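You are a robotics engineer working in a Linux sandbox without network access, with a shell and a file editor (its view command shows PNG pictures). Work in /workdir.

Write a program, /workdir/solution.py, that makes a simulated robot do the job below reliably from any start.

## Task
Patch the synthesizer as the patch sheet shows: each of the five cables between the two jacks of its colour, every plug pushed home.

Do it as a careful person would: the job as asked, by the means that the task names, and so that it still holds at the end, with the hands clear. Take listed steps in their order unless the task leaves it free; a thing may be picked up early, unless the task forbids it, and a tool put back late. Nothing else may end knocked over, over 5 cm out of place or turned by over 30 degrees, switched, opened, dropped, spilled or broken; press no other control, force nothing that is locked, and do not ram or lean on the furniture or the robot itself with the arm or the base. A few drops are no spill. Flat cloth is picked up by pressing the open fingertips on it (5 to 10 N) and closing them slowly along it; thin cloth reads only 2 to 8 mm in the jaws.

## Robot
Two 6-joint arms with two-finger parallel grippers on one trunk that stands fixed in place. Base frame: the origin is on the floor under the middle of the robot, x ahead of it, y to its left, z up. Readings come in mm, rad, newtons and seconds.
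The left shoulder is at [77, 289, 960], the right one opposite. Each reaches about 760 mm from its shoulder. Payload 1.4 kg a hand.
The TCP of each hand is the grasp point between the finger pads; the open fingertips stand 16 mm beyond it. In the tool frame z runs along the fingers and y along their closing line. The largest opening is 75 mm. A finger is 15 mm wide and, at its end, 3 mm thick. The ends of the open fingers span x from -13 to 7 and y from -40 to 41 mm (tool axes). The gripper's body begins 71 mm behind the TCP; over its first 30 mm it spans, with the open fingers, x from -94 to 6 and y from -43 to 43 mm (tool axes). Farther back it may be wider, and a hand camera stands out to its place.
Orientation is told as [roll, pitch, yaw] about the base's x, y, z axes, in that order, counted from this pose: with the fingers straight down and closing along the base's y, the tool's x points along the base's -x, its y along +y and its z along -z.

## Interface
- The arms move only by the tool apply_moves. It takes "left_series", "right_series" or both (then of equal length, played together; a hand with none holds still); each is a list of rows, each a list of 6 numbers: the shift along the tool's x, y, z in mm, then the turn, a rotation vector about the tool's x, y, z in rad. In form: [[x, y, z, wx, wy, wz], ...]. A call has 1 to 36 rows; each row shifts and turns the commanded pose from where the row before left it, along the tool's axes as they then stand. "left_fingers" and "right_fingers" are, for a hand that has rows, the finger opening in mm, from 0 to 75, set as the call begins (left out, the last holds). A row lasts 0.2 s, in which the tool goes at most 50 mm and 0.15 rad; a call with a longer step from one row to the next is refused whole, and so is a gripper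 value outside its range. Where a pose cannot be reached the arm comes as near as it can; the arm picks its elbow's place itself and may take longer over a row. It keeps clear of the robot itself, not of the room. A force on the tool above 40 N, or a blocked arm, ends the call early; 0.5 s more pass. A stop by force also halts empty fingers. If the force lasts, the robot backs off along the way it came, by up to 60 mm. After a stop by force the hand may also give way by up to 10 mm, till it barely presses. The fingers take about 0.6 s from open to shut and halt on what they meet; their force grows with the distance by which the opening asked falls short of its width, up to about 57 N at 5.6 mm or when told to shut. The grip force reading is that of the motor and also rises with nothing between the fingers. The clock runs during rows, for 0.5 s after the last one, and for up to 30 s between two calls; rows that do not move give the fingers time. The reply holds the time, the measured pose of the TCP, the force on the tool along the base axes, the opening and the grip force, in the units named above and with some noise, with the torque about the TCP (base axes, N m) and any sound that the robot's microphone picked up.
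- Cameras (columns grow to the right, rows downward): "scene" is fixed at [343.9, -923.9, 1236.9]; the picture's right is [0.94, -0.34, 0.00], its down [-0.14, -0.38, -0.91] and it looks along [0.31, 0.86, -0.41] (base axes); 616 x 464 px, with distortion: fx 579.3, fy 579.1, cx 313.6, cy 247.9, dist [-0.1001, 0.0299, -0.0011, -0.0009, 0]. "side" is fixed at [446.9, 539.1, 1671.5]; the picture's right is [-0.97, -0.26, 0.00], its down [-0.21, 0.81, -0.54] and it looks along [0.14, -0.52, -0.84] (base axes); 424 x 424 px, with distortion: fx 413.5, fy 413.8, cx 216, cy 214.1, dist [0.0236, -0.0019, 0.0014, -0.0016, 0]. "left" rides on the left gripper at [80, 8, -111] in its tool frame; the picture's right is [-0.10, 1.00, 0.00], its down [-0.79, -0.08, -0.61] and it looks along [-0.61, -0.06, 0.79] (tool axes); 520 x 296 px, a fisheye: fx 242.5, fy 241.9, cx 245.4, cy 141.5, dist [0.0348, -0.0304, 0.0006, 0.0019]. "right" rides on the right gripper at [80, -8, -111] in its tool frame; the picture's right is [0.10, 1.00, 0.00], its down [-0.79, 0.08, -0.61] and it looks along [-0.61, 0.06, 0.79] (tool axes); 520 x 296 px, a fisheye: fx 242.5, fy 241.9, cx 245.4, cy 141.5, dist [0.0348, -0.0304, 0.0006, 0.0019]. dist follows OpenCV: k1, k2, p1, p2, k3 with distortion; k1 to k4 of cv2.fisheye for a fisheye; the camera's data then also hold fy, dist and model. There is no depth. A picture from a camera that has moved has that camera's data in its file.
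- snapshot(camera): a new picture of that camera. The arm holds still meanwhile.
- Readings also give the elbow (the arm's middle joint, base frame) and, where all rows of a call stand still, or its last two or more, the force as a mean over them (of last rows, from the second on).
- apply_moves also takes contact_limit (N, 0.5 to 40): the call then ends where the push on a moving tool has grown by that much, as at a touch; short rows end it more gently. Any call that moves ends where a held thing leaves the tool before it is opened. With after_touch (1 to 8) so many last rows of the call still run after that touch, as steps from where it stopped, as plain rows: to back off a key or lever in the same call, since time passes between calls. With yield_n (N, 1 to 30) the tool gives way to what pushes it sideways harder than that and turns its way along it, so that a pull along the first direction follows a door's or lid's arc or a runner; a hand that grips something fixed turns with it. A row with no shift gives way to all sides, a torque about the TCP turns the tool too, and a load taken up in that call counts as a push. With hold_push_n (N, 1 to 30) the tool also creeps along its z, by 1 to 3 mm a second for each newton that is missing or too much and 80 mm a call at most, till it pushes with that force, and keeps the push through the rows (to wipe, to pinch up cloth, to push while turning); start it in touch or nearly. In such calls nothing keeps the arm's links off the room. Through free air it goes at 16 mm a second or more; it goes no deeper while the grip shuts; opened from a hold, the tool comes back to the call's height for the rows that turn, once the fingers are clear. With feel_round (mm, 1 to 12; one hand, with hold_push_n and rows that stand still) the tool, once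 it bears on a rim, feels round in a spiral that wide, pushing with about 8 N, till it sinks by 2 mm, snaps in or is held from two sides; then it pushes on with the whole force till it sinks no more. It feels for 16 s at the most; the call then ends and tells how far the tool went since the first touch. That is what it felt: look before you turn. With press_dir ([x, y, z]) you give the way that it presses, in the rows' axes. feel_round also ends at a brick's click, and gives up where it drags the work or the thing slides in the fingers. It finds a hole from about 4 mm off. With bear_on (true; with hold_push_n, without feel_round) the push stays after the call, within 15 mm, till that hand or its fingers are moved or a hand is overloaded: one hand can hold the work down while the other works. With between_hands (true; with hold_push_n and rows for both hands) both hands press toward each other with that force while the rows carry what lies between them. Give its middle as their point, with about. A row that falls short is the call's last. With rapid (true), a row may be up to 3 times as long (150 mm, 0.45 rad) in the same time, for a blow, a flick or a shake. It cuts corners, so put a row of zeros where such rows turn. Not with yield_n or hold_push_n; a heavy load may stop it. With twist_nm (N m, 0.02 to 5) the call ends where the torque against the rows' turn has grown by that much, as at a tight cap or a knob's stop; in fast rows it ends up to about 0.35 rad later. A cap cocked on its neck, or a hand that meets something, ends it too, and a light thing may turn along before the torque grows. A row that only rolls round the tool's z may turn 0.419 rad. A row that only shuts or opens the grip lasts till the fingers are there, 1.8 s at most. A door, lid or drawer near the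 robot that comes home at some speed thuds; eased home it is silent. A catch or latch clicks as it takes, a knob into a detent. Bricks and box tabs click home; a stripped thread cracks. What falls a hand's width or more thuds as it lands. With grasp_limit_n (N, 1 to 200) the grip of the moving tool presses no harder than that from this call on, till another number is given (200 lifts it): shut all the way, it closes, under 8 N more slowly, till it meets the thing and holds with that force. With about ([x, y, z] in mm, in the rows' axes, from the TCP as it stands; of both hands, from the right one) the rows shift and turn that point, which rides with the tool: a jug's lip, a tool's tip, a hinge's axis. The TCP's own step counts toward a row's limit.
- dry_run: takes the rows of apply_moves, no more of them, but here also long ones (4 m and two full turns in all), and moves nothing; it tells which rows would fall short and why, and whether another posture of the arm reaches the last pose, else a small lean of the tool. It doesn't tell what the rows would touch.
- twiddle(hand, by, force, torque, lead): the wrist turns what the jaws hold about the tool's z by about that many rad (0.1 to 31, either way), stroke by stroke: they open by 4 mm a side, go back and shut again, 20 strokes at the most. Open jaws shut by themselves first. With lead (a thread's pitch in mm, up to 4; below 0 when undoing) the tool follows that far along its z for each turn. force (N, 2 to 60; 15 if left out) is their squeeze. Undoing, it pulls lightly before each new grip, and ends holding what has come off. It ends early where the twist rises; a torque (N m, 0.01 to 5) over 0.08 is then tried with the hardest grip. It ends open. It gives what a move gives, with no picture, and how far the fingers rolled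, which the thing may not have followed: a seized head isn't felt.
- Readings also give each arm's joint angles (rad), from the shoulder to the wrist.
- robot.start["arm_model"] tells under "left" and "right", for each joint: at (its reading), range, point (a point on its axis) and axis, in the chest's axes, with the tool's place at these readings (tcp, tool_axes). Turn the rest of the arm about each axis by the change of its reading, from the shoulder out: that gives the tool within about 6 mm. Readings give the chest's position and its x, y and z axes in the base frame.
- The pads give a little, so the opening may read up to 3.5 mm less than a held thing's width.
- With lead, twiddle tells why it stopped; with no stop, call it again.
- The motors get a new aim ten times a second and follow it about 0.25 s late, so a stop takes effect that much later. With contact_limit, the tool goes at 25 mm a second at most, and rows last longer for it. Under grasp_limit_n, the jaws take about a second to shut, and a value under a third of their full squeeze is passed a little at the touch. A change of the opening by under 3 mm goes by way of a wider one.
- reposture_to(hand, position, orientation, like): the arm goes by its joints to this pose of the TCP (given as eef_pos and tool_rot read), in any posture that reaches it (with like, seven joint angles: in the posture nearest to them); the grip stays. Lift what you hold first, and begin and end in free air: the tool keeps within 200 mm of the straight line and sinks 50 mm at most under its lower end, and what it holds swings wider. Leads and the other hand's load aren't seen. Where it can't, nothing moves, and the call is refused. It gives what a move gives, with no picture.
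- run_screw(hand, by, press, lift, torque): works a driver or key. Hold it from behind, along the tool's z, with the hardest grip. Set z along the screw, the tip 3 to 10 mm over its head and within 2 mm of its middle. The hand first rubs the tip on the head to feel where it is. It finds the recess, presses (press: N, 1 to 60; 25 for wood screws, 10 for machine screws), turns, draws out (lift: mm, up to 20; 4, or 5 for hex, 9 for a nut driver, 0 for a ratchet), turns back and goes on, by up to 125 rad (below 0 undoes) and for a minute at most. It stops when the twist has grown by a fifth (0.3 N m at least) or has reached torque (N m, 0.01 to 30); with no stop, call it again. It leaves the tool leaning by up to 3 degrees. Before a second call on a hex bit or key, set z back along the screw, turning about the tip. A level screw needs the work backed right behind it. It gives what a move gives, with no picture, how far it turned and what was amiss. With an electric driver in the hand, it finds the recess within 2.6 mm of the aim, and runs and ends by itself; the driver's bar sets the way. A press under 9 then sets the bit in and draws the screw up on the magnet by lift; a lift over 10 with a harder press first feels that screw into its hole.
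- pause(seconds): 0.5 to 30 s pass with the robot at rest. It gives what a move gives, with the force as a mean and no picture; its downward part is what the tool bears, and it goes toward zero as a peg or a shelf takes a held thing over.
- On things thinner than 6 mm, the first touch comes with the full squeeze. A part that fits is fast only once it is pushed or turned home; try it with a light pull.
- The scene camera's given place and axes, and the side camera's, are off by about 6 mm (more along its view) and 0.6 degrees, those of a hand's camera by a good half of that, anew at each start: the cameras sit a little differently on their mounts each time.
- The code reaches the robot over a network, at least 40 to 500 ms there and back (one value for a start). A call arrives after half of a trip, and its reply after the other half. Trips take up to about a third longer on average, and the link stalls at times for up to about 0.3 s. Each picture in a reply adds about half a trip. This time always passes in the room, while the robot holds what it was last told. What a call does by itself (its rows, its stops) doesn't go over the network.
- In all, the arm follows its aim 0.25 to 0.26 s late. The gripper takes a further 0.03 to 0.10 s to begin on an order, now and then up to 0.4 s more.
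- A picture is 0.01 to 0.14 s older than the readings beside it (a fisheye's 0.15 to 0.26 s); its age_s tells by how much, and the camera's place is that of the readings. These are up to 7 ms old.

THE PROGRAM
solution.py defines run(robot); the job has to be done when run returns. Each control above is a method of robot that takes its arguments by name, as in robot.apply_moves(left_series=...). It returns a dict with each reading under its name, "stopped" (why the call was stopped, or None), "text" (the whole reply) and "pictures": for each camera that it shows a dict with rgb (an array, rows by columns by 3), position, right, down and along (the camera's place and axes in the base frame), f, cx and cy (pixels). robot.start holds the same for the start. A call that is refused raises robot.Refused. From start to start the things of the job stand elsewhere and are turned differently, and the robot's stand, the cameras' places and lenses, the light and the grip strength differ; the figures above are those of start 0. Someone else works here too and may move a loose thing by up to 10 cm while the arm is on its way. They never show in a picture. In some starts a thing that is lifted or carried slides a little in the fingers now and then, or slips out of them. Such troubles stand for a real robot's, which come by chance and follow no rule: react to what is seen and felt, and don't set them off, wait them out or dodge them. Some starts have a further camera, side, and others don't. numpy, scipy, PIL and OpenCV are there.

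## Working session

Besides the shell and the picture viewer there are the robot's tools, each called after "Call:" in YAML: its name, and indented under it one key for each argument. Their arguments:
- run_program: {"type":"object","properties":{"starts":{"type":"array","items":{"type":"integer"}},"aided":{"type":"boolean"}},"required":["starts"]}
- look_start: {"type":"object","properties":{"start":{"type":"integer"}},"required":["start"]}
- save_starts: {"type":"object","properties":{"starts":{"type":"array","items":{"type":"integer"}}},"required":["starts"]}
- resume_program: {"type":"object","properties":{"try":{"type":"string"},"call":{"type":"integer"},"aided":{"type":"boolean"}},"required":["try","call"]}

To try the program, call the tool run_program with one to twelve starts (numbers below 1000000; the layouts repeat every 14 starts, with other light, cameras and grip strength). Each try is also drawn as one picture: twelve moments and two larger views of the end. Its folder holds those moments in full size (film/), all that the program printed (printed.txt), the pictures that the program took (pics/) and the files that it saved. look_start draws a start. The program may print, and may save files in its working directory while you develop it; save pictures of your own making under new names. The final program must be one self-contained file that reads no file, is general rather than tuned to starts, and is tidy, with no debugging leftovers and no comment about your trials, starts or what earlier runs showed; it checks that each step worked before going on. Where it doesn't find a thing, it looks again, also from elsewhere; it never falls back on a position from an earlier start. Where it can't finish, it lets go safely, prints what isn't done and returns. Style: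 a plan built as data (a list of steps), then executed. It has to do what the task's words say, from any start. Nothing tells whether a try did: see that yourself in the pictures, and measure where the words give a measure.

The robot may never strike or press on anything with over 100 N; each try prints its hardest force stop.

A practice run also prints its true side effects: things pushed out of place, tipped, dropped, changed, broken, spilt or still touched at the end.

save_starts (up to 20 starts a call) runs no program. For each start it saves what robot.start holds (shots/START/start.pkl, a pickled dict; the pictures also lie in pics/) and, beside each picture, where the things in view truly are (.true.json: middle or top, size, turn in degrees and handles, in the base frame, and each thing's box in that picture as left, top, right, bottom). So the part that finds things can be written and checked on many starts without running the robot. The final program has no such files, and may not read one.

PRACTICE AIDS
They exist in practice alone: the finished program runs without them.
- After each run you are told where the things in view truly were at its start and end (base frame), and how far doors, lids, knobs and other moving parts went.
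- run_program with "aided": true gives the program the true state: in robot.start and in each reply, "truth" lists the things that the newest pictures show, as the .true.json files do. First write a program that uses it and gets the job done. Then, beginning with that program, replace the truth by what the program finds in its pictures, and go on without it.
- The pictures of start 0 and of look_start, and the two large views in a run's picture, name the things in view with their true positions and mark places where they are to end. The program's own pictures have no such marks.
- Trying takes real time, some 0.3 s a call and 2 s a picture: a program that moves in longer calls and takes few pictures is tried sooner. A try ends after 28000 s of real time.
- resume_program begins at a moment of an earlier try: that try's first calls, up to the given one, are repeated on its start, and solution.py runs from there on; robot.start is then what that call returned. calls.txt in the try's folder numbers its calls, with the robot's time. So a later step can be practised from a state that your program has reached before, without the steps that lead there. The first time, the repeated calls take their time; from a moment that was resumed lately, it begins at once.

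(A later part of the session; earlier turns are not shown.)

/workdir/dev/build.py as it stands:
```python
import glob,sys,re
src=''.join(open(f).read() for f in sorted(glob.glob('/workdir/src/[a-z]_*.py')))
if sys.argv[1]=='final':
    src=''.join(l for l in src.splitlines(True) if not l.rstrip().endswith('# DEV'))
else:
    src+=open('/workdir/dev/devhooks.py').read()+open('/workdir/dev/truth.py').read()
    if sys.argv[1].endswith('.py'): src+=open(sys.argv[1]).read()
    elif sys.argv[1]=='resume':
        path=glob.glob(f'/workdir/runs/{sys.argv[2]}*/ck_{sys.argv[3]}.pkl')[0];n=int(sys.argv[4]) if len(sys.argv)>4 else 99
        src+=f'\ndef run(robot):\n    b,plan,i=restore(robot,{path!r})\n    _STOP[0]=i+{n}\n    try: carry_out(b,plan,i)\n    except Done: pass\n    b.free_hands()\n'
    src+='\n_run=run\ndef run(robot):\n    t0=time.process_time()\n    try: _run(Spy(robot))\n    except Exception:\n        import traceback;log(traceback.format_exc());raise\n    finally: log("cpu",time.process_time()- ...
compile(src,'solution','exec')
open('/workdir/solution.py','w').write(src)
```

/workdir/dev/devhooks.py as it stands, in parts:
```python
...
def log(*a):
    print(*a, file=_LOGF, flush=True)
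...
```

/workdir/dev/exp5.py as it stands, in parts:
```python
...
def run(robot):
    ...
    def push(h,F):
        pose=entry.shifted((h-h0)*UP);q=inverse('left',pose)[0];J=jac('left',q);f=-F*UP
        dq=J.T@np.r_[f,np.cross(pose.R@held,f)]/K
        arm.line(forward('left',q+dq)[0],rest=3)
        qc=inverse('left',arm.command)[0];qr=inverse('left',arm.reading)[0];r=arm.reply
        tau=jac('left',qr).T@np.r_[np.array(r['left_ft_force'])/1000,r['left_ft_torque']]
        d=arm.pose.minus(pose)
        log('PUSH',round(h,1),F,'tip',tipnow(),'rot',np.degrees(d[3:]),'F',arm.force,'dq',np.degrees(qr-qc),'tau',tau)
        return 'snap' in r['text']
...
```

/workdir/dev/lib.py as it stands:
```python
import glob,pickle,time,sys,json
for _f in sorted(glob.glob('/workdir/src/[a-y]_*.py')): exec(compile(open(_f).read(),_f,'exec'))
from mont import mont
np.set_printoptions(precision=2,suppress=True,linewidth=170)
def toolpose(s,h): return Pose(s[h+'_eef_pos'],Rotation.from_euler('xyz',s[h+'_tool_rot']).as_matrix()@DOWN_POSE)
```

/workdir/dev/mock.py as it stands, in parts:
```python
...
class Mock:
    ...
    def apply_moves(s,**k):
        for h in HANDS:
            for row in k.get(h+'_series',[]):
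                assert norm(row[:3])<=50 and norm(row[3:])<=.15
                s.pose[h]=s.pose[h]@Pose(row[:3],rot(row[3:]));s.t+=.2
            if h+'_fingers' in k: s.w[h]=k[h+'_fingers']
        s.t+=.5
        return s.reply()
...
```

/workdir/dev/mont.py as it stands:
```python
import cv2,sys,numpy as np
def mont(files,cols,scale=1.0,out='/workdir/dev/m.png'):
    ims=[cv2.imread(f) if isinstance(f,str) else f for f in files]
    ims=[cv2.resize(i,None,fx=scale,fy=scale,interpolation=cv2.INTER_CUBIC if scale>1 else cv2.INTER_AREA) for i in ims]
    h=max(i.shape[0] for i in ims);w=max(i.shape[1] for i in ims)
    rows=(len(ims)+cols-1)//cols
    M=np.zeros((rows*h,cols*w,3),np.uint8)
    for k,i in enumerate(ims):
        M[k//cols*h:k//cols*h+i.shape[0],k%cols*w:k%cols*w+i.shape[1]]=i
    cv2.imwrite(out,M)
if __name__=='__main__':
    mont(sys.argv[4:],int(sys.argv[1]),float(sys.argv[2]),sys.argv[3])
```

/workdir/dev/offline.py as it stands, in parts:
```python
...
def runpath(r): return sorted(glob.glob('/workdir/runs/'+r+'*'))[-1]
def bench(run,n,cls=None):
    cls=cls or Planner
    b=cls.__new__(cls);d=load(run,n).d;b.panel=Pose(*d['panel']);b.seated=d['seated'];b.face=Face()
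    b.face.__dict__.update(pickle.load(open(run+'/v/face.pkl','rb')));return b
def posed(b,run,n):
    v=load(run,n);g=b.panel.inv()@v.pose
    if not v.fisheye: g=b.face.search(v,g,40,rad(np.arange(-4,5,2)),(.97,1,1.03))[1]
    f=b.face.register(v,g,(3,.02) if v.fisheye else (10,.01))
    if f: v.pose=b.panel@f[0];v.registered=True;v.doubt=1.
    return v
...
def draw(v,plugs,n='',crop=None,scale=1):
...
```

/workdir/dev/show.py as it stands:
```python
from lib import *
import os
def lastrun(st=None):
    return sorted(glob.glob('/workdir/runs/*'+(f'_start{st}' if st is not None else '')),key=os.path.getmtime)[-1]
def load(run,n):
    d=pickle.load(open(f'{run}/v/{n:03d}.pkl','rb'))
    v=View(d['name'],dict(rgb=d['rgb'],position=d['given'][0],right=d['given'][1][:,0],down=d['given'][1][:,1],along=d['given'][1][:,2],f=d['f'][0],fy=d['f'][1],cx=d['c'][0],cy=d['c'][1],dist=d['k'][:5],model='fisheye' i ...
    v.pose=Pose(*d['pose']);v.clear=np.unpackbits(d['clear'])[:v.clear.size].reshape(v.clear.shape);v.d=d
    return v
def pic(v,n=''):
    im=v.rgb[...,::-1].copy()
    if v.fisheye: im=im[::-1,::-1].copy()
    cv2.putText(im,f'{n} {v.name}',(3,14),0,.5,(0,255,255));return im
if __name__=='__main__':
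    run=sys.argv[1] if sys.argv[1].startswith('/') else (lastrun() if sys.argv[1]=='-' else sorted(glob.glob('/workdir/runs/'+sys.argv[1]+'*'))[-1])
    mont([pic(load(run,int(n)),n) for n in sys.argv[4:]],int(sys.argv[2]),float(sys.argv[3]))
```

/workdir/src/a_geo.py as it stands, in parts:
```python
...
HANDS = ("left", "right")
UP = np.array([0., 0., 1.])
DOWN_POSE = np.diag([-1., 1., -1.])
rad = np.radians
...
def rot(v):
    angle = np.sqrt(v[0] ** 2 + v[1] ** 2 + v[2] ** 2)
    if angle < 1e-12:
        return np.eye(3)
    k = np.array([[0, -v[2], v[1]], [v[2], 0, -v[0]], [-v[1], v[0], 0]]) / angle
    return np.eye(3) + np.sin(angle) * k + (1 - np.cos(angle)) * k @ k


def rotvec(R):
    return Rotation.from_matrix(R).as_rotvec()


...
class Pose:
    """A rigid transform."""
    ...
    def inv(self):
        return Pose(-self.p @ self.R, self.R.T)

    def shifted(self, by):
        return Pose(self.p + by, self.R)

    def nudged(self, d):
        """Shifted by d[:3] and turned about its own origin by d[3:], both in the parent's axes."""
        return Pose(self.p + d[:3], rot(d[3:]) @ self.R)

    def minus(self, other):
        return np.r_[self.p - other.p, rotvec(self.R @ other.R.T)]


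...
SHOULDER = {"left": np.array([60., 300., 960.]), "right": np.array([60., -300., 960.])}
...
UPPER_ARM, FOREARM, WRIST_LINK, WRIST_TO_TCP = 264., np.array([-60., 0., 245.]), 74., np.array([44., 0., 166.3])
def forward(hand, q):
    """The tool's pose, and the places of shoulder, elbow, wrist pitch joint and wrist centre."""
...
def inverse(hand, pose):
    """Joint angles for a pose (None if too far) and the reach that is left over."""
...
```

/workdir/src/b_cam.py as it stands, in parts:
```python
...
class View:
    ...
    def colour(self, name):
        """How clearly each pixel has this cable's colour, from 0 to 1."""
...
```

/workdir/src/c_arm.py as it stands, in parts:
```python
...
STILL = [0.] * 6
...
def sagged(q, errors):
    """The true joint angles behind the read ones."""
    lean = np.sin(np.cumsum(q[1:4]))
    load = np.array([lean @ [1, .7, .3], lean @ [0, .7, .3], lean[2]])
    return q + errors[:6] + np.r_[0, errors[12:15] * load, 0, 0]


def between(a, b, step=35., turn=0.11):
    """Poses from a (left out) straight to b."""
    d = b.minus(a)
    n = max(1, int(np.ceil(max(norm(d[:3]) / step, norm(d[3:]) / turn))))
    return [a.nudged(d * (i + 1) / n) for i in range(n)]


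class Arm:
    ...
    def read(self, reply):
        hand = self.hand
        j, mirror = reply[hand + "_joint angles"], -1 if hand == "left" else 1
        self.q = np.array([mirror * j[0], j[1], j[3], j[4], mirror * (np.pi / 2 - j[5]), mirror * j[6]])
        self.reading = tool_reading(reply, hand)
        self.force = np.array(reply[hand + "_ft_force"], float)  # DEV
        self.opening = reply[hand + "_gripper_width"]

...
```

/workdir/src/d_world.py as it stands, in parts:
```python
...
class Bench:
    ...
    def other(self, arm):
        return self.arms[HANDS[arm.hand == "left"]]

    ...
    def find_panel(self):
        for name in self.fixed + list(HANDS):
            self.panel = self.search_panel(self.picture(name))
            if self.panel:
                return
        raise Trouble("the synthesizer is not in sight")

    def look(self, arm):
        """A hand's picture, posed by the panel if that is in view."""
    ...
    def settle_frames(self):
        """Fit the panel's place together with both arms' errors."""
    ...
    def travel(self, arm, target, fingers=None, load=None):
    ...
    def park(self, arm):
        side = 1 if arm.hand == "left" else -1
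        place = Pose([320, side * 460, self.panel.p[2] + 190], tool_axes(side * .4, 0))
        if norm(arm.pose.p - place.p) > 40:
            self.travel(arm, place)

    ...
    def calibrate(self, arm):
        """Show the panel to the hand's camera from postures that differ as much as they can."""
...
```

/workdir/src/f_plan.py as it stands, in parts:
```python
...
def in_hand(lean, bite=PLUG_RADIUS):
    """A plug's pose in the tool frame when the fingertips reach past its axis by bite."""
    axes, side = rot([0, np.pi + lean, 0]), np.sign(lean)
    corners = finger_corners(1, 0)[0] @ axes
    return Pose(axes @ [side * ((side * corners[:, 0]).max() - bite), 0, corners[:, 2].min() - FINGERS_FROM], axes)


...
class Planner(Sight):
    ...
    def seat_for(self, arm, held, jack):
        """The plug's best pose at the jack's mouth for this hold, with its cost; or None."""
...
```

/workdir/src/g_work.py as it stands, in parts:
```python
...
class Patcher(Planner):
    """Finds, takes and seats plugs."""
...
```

```bash
cd /workdir/dev; cat > t20.py <<'E'
from lib import *
S=pickle.load(open(sys.argv[1] if len(sys.argv)>1 else 'sight011.pkl','rb'));P=Pose([523,-50,795.5])
def fwd(hand,q,L):
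    A = rot([0, 0, q[0]])
    p = SHOULDER[hand] + A @ [20, 0, 0]
    for angle, link in zip(q[1:4], ([0, 0, UPPER_ARM+L[0]], FOREARM*(1+L[1]/250), [0, 0, WRIST_LINK+L[2]])):
        A = A @ rot([0, angle, 0]);p=p+A@link
    A = A @ rot([-q[4], 0, 0]) @ rot([0, 0, q[5]])
    return Pose(p + A @ WRIST_TO_TCP, A)
def grav(hand,q):
    tool,pts=forward(hand,q);com=lambda q:forward(hand,q)
    def U(q):
        t,p=forward(hand,q);return (1.2*(p[0][2]+p[1][2])/2+1.0*(p[1][2]+p[2][2])/2+.7*(p[2][2]+p[3][2])/2+1.0*(t@[-35,0,-100])[2])*9.81/1000
    return np.array([(U(q+d)-U(q))/1e-4 for d in 1e-4*np.eye(6)])
groups=dict(off=(6,rad(4)),camt=(3,3.),camr=(3,rad(.4)),sag=(3,rad(.7)),baset=(3,15.),baser=(2,rad(2)),gain=(6,rad(3)),link=(3,10.),toolt=(3,20.),toolr=(3,rad(4)),flex=(6,1.),cyc=(12,rad(2)))
for hand in HANDS:
  D=[s for s in S if s['hand']==hand and s['np']>=20 and s['n'] not in (67,74,75)]
  for s in D:
    s['w']=np.linalg.cholesky(np.linalg.inv(np.linalg.inv(s['info']+1e-4*np.eye(6))+np.diag([.5]*3+[rad(.15)]*3)**2)).T;s['g']=grav(hand,s['q'])
  for extra in ([],['sag'],['flex'],['baset'],['baset','baser'],['gain'],['link'],['toolt'],['toolr','toolt'],['cyc'],['baset','flex'],['baset','flex','gain']):
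    names=['off','camt','camr']+extra
    def unpack(z):
        e={k:np.zeros(v[0]) for k,v in groups.items()};i=0
        for k in names: e[k]=z[i:i+groups[k][0]]*groups[k][1];i+=groups[k][0]
        return e
    def res(z,raw=False):
        e=unpack(z);out=[]
        for s in D:
            q=s['q'];qq=sagged(q,np.r_[e['off'],np.zeros(6),e['sag']])+e['gain']*q-e['flex']*s['g']*[.003,.003,.003,.03,.03,.03]+e['cyc'][:6]*np.sin(q)+e['cyc'][6:]*np.cos(q)
            T=fwd(hand,qq,e['link'])@forward(hand,q)[0].inv()@Pose(*s['reading'])
            T=Pose(SHOULDER[hand]+e['baset'],rot(np.r_[e['baser'],0]))@Pose(-SHOULDER[hand])@T@Pose(e['toolt'],rot(e['toolr']))
            d=(P.inv()@T@Pose(*s['mount']).nudged(np.r_[e['camt'],e['camr']])).minus(Pose(*s['seen']))
            out.append(d if raw else s['w']@d)
        return np.array(out) if raw else np.concatenate([z]+out)
    r=least_squares(res,np.zeros(sum(groups[k][0] for k in names)),loss='soft_l1',f_scale=2,max_nfev=15)
    e=unpack(r.x);raw=res(r.x,True)
    print(hand,len(D),extra,'cost',round(r.cost),'rms',raw.std(0)*[1,1,1,57.3,57.3,57.3],{k:(e[k]*(57.3 if groups[k][1]<1 else 1)).round(1).tolist() for k in names})
E
python3 t20.py
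```

```text
left 43 [] cost 747 rms [1.82 4.42 2.27 0.24 0.37 0.19] {'off': [1.4, 2.8, -3.7, 5.7, 0.4, -2.0], 'camt': [-0.1, 1.7, -2.4], 'camr': [0.7, -0.1, -0.1]}
left 43 ['sag'] cost 639 rms [1.61 4.32 1.55 0.32 0.45 0.22] {'off': [1.4, 4.4, -4.6, 5.3, 0.5, -2.1], 'camt': [-0.6, 1.3, -2.5], 'camr': [0.9, -0.2, -0.1], 'sag': [-1.2, 1.4, 0.7]}
left 43 ['flex'] cost 630 rms [1.6  4.35 1.5  0.33 0.46 0.23] {'off': [1.4, 4.5, -4.6, 5.2, 0.5, -2.1], 'camt': [-0.5, 1.4, -3.1], 'camr': [1.0, 0.0, -0.1], 'flex': [-0.0, -0.9, 1.0, 0.2, -0.4, 0.8]}
left 43 ['baset'] cost 276 rms [1.93 1.11 1.55 0.17 0.35 0.14] {'off': [0.1, 0.0, -0.1, 5.0, 0.3, -3.1], 'camt': [2.7, 0.4, -1.7], 'camr': [-0.1, -0.1, 0.0], 'baset': [17.6, 0.7, -1.1]}
left 43 ['baset', 'baser'] cost 252 rms [1.99 1.04 1.41 0.14 0.36 0.13] {'off': [-0.0, 0.9, -0.2, 5.1, 0.5, -3.1], 'camt': [1.8, 0.3, -2.8], 'camr': [-0.1, -0.0, 0.0], 'baset': [17.8, 1.4, -3.3], 'baser': [-0.7, -0.5]}
left 43 ['gain'] cost 519 rms [1.57 2.33 1.7  0.32 0.45 0.47] {'off': [0.1, 4.1, -3.6, 4.8, 0.4, -2.2], 'camt': [-1.5, 1.6, -7.2], 'camr': [0.8, 0.1, -0.1], 'gain': [-1.9, -1.1, 0.0, -0.1, 0.2, -0.2]}
left 43 ['link'] cost 557 rms [1.51 4.15 1.38 0.25 0.37 0.2 ] {'off': [1.5, 2.3, -2.7, 5.3, 0.4, -2.0], 'camt': [1.4, 0.5, 0.1], 'camr': [0.8, -0.1, -0.0], 'link': [-0.8, 6.5, -6.9]}
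left 43 ['toolt'] cost 746 rms [1.81 4.41 2.28 0.24 0.37 0.19] {'off': [1.4, 2.9, -3.7, 5.7, 0.4, -2.1], 'camt': [-0.0, 0.0, -0.1], 'camr': [0.7, -0.1, -0.0], 'toolt': [-0.2, 1.8, -2.4]}
left 43 ['toolr', 'toolt'] cost 744 rms [1.82 4.41 2.28 0.25 0.37 0.19] {'off': [1.4, 2.9, -3.7, 5.7, 0.4, -2.5], 'camt': [-0.0, 0.0, -0.1], 'camr': [-0.1, 0.0, -0.0], 'toolr': [0.8, -0.1, 0.4], 'toolt': [-0.4, 0.5, -2.7]}
left 43 ['cyc'] cost 452 rms [1.63 2.02 1.52 0.32 0.44 0.47] {'off': [0.2, 4.1, -2.3, 3.6, 0.3, -1.7], 'camt': [-2.2, 1.5, -8.9], 'camr': [0.9, 0.4, -0.1], 'cyc': [-2.4, -1.6, -1.0, 0.5, 0.7, -0.8, -0.2, 0.3, -0.0, 0.4, 0.2, -0.7]}
left 43 ['baset', 'flex'] cost 238 rms [1.92 0.93 1.28 0.16 0.35 0.13] {'off': [0.0, -2.0, 0.8, 5.7, 0.3, -3.2], 'camt': [3.1, 0.1, -0.7], 'camr': [-0.1, -0.3, 0.0], 'baset': [19.1, 0.4, -6.3], 'flex': [-0.0, 0.7, -1.2, 0.4, 0.3, 0.2]}
left 43 ['baset', 'flex', 'gain'] cost 235 rms [1.87 0.95 1.33 0.17 0.35 0.13] {'off': [0.0, -0.8, 1.2, 5.0, 0.3, -3.2], 'camt': [3.4, 0.2, -0.4], 'camr': [-0.1, -0.3, 0.0], 'baset': [19.3, 0.3, -3.1], 'flex': [0.0, -0.0, -0.8, 0.5, 0.7, 0.3], 'gain': [0.0, 0.5, -0.2, 0.1, 0.3, 0.0]}
right 50 [] cost 260 rms [1.19 1.42 0.86 0.23 0.16 0.1 ] {'off': [0.5, 0.3, 0.0, 0.5, -1.0, -2.8], 'camt': [-0.2, 0.4, -1.7], 'camr': [0.6, -0.5, -0.0]}
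right 50 ['sag'] cost 231 rms [1.16 1.28 0.89 0.21 0.18 0.1 ] {'off': [0.5, 0.4, -0.3, 0.4, -1.1, -2.8], 'camt': [0.1, 0.1, -0.7], 'camr': [0.6, -0.5, -0.0], 'sag': [-0.1, 0.4, 0.7]}
right 50 ['flex'] cost 230 rms [1.14 1.3  0.85 0.22 0.17 0.11] {'off': [0.5, 0.4, -0.5, 0.4, -1.1, -2.8], 'camt': [0.1, 0.1, -0.9], 'camr': [0.6, -0.5, -0.0], 'flex': [-0.0, -0.1, 0.5, 0.2, -0.2, 0.2]}
right 50 ['baset'] cost 140 rms [0.71 0.97 0.66 0.18 0.15 0.11] {'off': [0.2, -0.1, 0.9, 0.0, -1.2, -3.1], 'camt': [1.4, -1.2, -2.1], 'camr': [0.4, -0.5, 0.0], 'baset': [3.3, 4.3, 1.2]}
right 50 ['baset', 'baser'] cost 99 rms [0.66 0.92 0.61 0.09 0.14 0.11] {'off': [0.3, 0.9, 0.8, -0.1, -1.1, -2.9], 'camt': [1.0, -1.1, -2.6], 'camr': [0.4, -0.2, 0.0], 'baset': [2.2, 3.1, 0.0], 'baser': [0.0, -1.0]}
right 50 ['gain'] cost 199 rms [1.13 0.94 0.78 0.21 0.2  0.16] {'off': [0.6, 0.5, -0.4, 0.7, -1.1, -2.7], 'camt': [0.7, -0.1, -2.0], 'camr': [0.5, -0.4, -0.0], 'gain': [-0.5, 0.0, 0.1, -0.2, 0.0, -0.2]}
right 50 ['link'] cost 197 rms [1.08 1.28 0.74 0.22 0.16 0.1 ] {'off': [0.4, 0.3, 0.3, 0.3, -1.0, -2.8], 'camt': [1.4, 0.6, 1.6], 'camr': [0.6, -0.5, -0.0], 'link': [1.6, 1.1, -3.7]}
right 50 ['toolt'] cost 260 rms [1.19 1.42 0.86 0.23 0.16 0.1 ] {'off': [0.5, 0.3, 0.0, 0.5, -1.0, -2.8], 'camt': [-0.0, 0.0, -0.0], 'camr': [0.6, -0.5, -0.0], 'toolt': [-0.2, 0.4, -1.6]}
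right 50 ['toolr', 'toolt'] cost 258 rms [1.19 1.42 0.86 0.23 0.16 0.1 ] {'off': [0.5, 0.3, 0.0, 0.5, -1.0, -0.7], 'camt': [-0.0, -0.1, -0.0], 'camr': [0.0, -0.0, 0.0], 'toolr': [0.6, -0.5, -2.2], 'toolt': [-1.1, -2.4, -2.2]}
right 50 ['cyc'] cost 185 rms [1.11 0.88 0.77 0.19 0.19 0.17] {'off': [1.3, -0.2, -0.4, 0.5, -3.0, -2.6], 'camt': [0.7, -0.2, -1.7], 'camr': [0.6, -0.5, -0.0], 'cyc': [-0.6, 0.6, 0.1, -0.1, -0.0, -0.2, -0.7, 0.4, -0.2, 0.3, 2.0, -0.2]}
right 50 ['baset', 'flex'] cost 108 rms [0.61 0.88 0.61 0.18 0.13 0.11] {'off': [0.2, -1.3, 0.6, 0.3, -1.1, -3.1], 'camt': [1.7, -1.6, -1.7], 'camr': [0.5, -0.6, 0.0], 'baset': [4.2, 4.8, -1.4], 'flex': [0.0, 0.4, 0.3, 0.2, 0.1, 0.5]}
right 50 ['baset', 'flex', 'gain'] cost 103 rms [0.58 0.84 0.61 0.17 0.13 0.11] {'off': [0.2, -0.9, 1.7, -0.4, -1.1, -3.1], 'camt': [1.7, -1.8, -1.9], 'camr': [0.5, -0.6, 0.0], 'baset': [4.1, 5.2, -0.2], 'flex': [0.0, 0.4, -0.4, 0.5, 0.3, 0.4], 'gain': [-0.1, -0.2, -0.2, 0.3, 0.1, -0.0]}
```

```bash
cd /workdir/dev; cat > t21.py <<'E'
from lib import *
st=pickle.load(open('/workdir/shots/2/start.pkl','rb'))
for hand,off,t in (('left',[0,0,0,5.05,.35,-3.1],[17.8,1,-2]),('right',[0,0,0,0,-1.15,-3.0],[3.3,4,0])):
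    j,m=st[hand+'_joint angles'],-1 if hand=='left' else 1
    q=np.array([m*j[0],j[1],j[3],j[4],m*(np.pi/2-j[5]),m*j[6]])
    print(hand,q,t,forward(hand,q)[0].p-forward(hand,q+rad(off))[0].p)
E
python3 t21.py; ls /workdir/runs/*/v | head -30; cat > t22.py <<'E'
from offline import *
run=runpath('011');b=bench(run,34)
ims=[]
for ns,col in (((33,34,35),'green'),((83,84,85),'blue'),((116,117,118),'purple'),((139,140,141),'yellow')):
    row=[]
    for n in ns:
        v=posed(b,run,n);h='right' if col!='yellow' else 'left';t=Pose(*v.d['arms'][h]['pose']);s=5 if v.name!=h else 2.5
        ims.append(draw(v,[],n,(t@[15,0,15],150),s))
        m=v.colour(col);v.rgb=np.dstack([m*255,m*255,np.maximum(m*255,(1-v.clear)*120)]).astype(np.uint8)
        ims.append(draw(v,[],n,(t@[15,0,15],150),s))
mont(ims,6,.85)
E
python3 t22.py
```

```text
left [0.51 0.09 1.55 1.49 0.01 0.51] [17.8, 1, -2] [18.72 11.8  -4.42]
right [ 0.52  0.24  1.55  1.34 -0.    0.52] [3.3, 4, 0] [-1.74  5.2   0.35]
/workdir/runs/005_start0/v:
001.pkl

/workdir/runs/006_start0/v:
001.pkl
002.pkl
003.pkl
004.pkl
005.pkl
006.pkl
007.pkl
008.pkl
009.pkl
010.pkl
011.pkl
012.pkl
013.pkl
014.pkl
face.pkl

/workdir/runs/007_start0/v:
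001.pkl
002.pkl
003.pkl
004.pkl
005.pkl
006.pkl
007.pkl
008.pkl
009.pkl
```

View /workdir/dev/m.png

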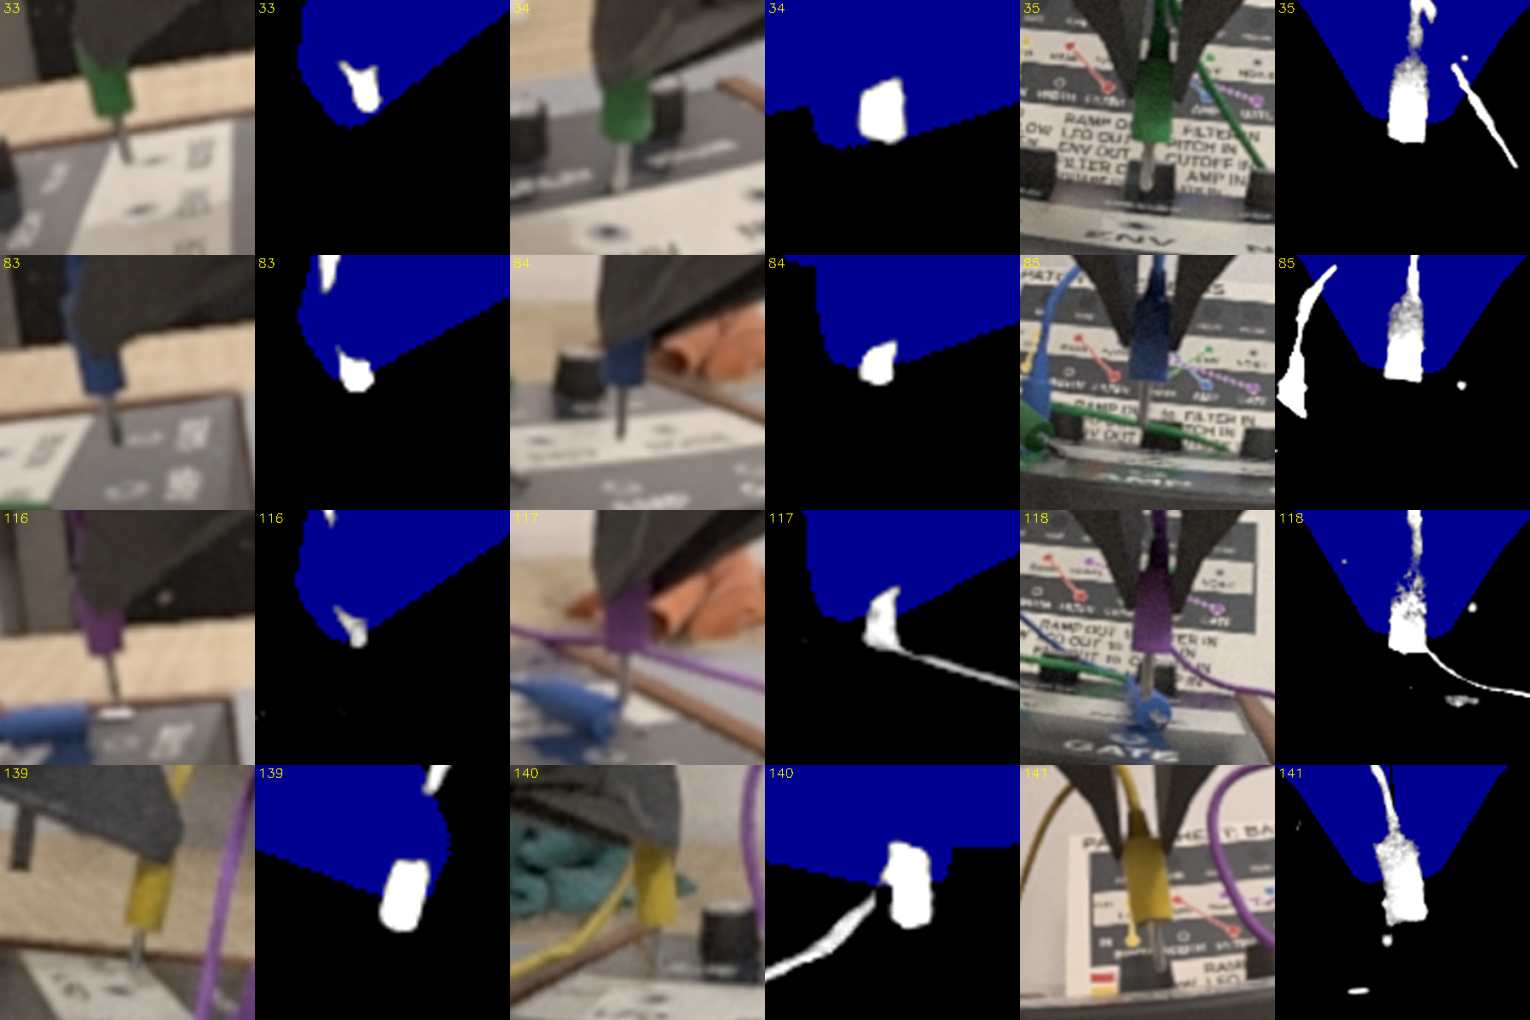

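```bash
cd /workdir/dev; cat > t23.py <<'E'
from lib import *
for s in range(14):
  st=pickle.load(open(f'/workdir/shots/{s}/start.pkl','rb'))
  for hand in HANDS:
    j,m=st[hand+'_joint angles'],-1 if hand=='left' else 1
    q=np.array([m*j[0],j[1],j[3],j[4],m*(np.pi/2-j[5]),m*j[6]])
    am=st['arm_model'][hand]
    print(s,hand,toolpose(st,hand).minus(forward(hand,q)[0])*[1,1,1,57,57,57],np.array(st[hand+'_elbow'])-forward(hand,q)[1][1], [jj['point'] for jj in am['joints']][:2] if 'joints' in am else list(am))
print(st['arm_model']['left'])
E
python3 t23.py; grep -h "^errors" /workdir/runs/*/log.txt
```

```text
0 left [ 0.22  0.08 -0.19 -0.03  0.07  0.06] [ 0.04 -0.48 -0.05] ['at', 'range', 'point', 'axis', 'slides', 'tcp', 'tool_axes']
0 right [-0.05 -0.44  0.15 -0.03 -0.   -0.06] [-0.25 -0.14 -0.07] ['at', 'range', 'point', 'axis', 'slides', 'tcp', 'tool_axes']
1 left [ 0.12  0.08 -0.03  0.01  0.02 -0.06] [-0.27 -0.33 -0.21] ['at', 'range', 'point', 'axis', 'slides', 'tcp', 'tool_axes']
1 right [-0.42 -0.03  0.13 -0.03 -0.04  0.  ] [-0.57 -0.19  0.24] ['at', 'range', 'point', 'axis', 'slides', 'tcp', 'tool_axes']
2 left [ 0.52 -0.19 -0.14  0.03 -0.09 -0.11] [0.18 0.02 0.07] ['at', 'range', 'point', 'axis', 'slides', 'tcp', 'tool_axes']
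2 right [-0.5  -0.14  0.01 -0.03  0.02  0.  ] [ 0.05 -0.49 -0.47] ['at', 'range', 'point', 'axis', 'slides', 'tcp', 'tool_axes']
3 left [-0.12  0.17 -0.25  0.04  0.09 -0.  ] [0.67 0.12 0.11] ['at', 'range', 'point', 'axis', 'slides', 'tcp', 'tool_axes']
3 right [-0.08  0.    0.34  0.08 -0.14  0.06] [-0.02 -0.41  0.32] ['at', 'range', 'point', 'axis', 'slides', 'tcp', 'tool_axes']
4 left [-0.33 -0.29  0.06  0.02  0.04 -0.11] [-0.17 -0.38  0.24] ['at', 'range', 'point', 'axis', 'slides', 'tcp', 'tool_axes']
4 right [-0.28 -0.1  -0.13  0.    0.02  0.06] [0.26 0.67 0.12] ['at', 'range', 'point', 'axis', 'slides', 'tcp', 'tool_axes']
5 left [-0.21 -0.03  0.39  0.03 -0.04 -0.11] [-0.21 -0.04 -0.23] ['at', 'range', 'point', 'axis', 'slides', 'tcp', 'tool_axes']
5 right [ 0.06 -0.4  -0.19 -0.1   0.12 -0.  ] [ 0.51 -0.02  0.25] ['at', 'range', 'point', 'axis', 'slides', 'tcp', 'tool_axes']
6 left [-0.15 -0.01  0.01 -0.04  0.01 -0.06] [-0.07 -0.34  0.09] ['at', 'range', 'point', 'axis', 'slides', 'tcp', 'tool_axes']
6 right [-0.   -0.02 -0.01  0.   -0.05 -0.06] [-0.49  0.23  0.08] ['at', 'range', 'point', 'axis', 'slides', 'tcp', 'tool_axes']
7 left [ 0.38 -0.18  0.4  -0.01 -0.04 -0.  ] [ 0.42  0.06 -0.08] ['at', 'range', 'point', 'axis', 'slides', 'tcp', 'tool_axes']
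7 right [-0.03 -0.12  0.06  0.06  0.05 -0.06] [ 0.37 -0.09 -0.02] ['at', 'range', 'point', 'axis', 'slides', 'tcp', 'tool_axes']
8 left [ 0.02  0.15  0.14 -0.01 -0.02 -0.  ] [-0.01  0.38 -0.31] ['at', 'range', 'point', 'axis', 'slides', 'tcp', 'tool_axes']
8 right [ 0.1  -0.06 -0.26 -0.04  0.03  0.  ] [ 0.57 -0.12  0.11] ['at', 'range', 'point', 'axis', 'slides', 'tcp', 'tool_axes']
9 left [ 0.1  -0.26  0.15 -0.   -0.06 -0.06] [-0.4   0.25  0.36] ['at', 'range', 'point', 'axis', 'slides', 'tcp', 'tool_axes']
9 right [-0.09 -0.12  0.09  0.03  0.09 -0.06] [ 0.56  0.18 -0.23] ['at', 'range', 'point', 'axis', 'slides', 'tcp', 'tool_axes']
10 left [-0.1  -0.17 -0.06  0.    0.05  0.  ] [-0.36 -0.29 -0.06] ['at', 'range', 'point', 'axis', 'slides', 'tcp', 'tool_axes']
10 right [-0.16 -0.16 -0.45  0.08  0.11  0.06] [-0.34 -0.44 -0.56] ['at', 'range', 'point', 'axis', 'slides', 'tcp', 'tool_axes']
11 left [ 0.09 -0.08  0.27  0.05 -0.04 -0.06] [ 0.11 -0.32  0.3 ] ['at', 'range', 'point', 'axis', 'slides', 'tcp', 'tool_axes']
11 right [-0.12 -0.52  0.01  0.    0.02 -0.17] [-0.35 -0.64 -0.46] ['at', 'range', 'point', 'axis', 'slides', 'tcp', 'tool_axes']
12 left [-0.1   0.41 -0.02  0.02  0.    0.12] [ 0.5  -0.03  0.21] ['at', 'range', 'point', 'axis', 'slides', 'tcp', 'tool_axes']
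12 right [ 0.37 -0.52 -0.09 -0.04 -0.07 -0.06] [ 0.29 -0.22 -0.16] ['at', 'range', 'point', 'axis', 'slides', 'tcp', 'tool_axes']
13 left [ 0.61 -0.44 -0.02 -0.02 -0.13 -0.12] [ 0.42  0.06 -0.38] ['at', 'range', 'point', 'axis', 'slides', 'tcp', 'tool_axes']
13 right [ 0.09 -0.16 -0.31  0.    0.02 -0.06] [-0.1  -0.46 -0.16] ['at', 'range', 'point', 'axis', 'slides', 'tcp', 'tool_axes']
{'at': [-0.5126, 0.07802, 0.0, 1.75371, 1.30498, 1.57865, -0.50702], 'range': [[-2.58309, 3.01942], [-1.53589, 2.05949], [0.0, 0.0], [0.03491, 3.05433], [-1.53589, 1.53589], [0.03491, 3.10669], [-2.05949, 2.05949]], 'point': [[60.0, 300.0, -40.9], [77.4, 309.8, 0.0], [77.4, 309.8, 0.0], [95.4, 319.9, 263.2], [315.2, 443.6, 257.9], [349.9, 463.1, 184.1], [315.5, 444.1, 148.6]], 'axis': [[0.0, 0.0, -1.0], [-0.4904, 0.8715, 0.0], [0.0, 0.0, 0.0], [-0.4904, 0.8715, 0.0], [-0.4904, 0.8715, 0.0], [0.8715, 0.4904, 0.0048], [-0.0003, -0.0093, 1.0]], 'slides': [False, False, False, False, False, False, False], 'tcp': [271.5, 445.0, 17.6], 'tool_axes': [[-1.0, -0.0056, -0.0004], [-0.0056, 0.9999, 0.0093], [0.0003, 0.0093, -1.0]]}
errors left [-0.5 -0.7  0.7 -1.2 -0.1  0.3] [ 1.9  1.3 -3.8] [-0.  -0.1 -0.   0.1  0.1  0.1]
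errors right [-1.6  0.5  0.4  1.2  1.8  5.4] [ 1.2 -1.2 -0.2] [ 0.  -0.2  0.1 -0.1  0.  -0.1]
errors left [-0.6 -1.1  0.8 -1.1 -0.1  0.2] [ 1.5  1.2 -3. ] [ 0.  -0.1 -0.   0.3  0.1  0.1]
errors right [-1.6  0.3  0.6  1.1  2.   5.2] [ 1.1 -1.2  0.1] [ 0.1 -0.1  0.1 -0.1  0.  -0.2]
errors left [-0.5 -1.   0.9 -1.2 -0.2  0.3] [ 1.8  1.  -3.3] [-0.  -0.1 -0.   0.2  0.1  0.2]
errors right [-1.6  0.2  0.6  1.1  2.   5.3] [ 1.2 -1.2  0.3] [ 0.1 -0.1  0.1 -0.   0.  -0.2]
errors left [-0.53 -0.64  0.73 -1.3  -0.02  0.3 ] [ 2.21  1.34 -3.7 ] [ 0.03 -0.1  -0.04  0.12  0.06  0.2 ]
errors right [-1.66  0.35  0.55  1.03  1.81  5.33] [ 1.83 -1.03  0.45] [ 0.   -0.14  0.1  -0.07 -0.02 -0.14]
errors left [ 0.8  0.6 -3.5  6.8  0.  -2.8] [-1.2 -0.5  2.2] [-0.1 -0.3 -0.   1.6 -0.3 -2.1]
errors right [ 0.6  0.7  0.6 -0.2 -1.5 -3. ] [ 2.2 -1.6 -0.7] [ 0.3 -0.3  0.  -0.2 -0.1  0. ]
```

```bash
cd /workdir/dev; cat > exp6.py <<'E'

def run(robot):
    b = Patcher(robot)
    log('wall', time.time())
    b.find_panel()
    for arm in b.arms.values():
        b.calibrate(arm)
    b.settle_frames()
    for arm in b.arms.values():
        b.park(b.other(arm))
        # seating postures
        for jack, lean in ((('OUT', 1), 55), (('IN', 4), 60)):
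            seat = b.seat_for(arm, in_hand(rad(lean)), jack)
            if seat:
                try:
                    b.travel(arm, seat.mouth.shifted(35 * UP) @ in_hand(rad(lean)).inv()); b.look(arm)
                except Trouble as t: log(t)
        b.park(arm)
    for arm in b.arms.values():
        def go(q):
            rows, at = [], arm.command
            q0 = inverse(arm.hand, at)[0]
            for qq in np.linspace(q0, q, int(abs(q - q0).max() / .07) + 2)[1:]:
                for target in between(at, forward(arm.hand, qq)[0], 48, .145):
                    rows.append([float(v) for v in np.r_[(target.p - at.p) @ at.R, rotvec(at.R.T @ target.R)]]); at = target
            r = robot.apply_moves(**{arm.hand + '_series': rows + [STILL] * 2}); arm.read(r); arm.command = at
            log('WRIST', arm.hand, r['t'], 'cmd', np.round(q * 100), 'diff', np.round((arm.q - q) * 100), 'err', arm.reading.p - at.p, 'F', arm.force, np.array(r[arm.hand + '_ft_torque']) * 10)
        s = 1 if arm.hand == 'left' else -1
        for q4 in (1.25, 1.35, 1.42, 1.5):
            go(np.array([.1 * s, 1.0, .65, q4, 0, 0]))
        go(np.array([.1 * s, .6, 1.4, 1.5, 0, 0]))
        p = forward(arm.hand, np.array([.1 * s, .6, 1.4, 1.2, 0, 0]))[0]
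        r = robot.reposture_to(hand=arm.hand, position=p.p.tolist(), orientation=Rotation.from_matrix(p.R @ DOWN_POSE.T).as_euler('xyz').tolist()); arm.read(r)
        log('REPOSTURE', r['t'], arm.reading.minus(p) * [1, 1, 1, 57, 57, 57]); arm.command = p
        go(np.array([.1 * s, .6, 1.4, 1.1, 0, 0]))
    log('wall', time.time())
E
python3 build.py exp6.py
```

```text
(no output)
```

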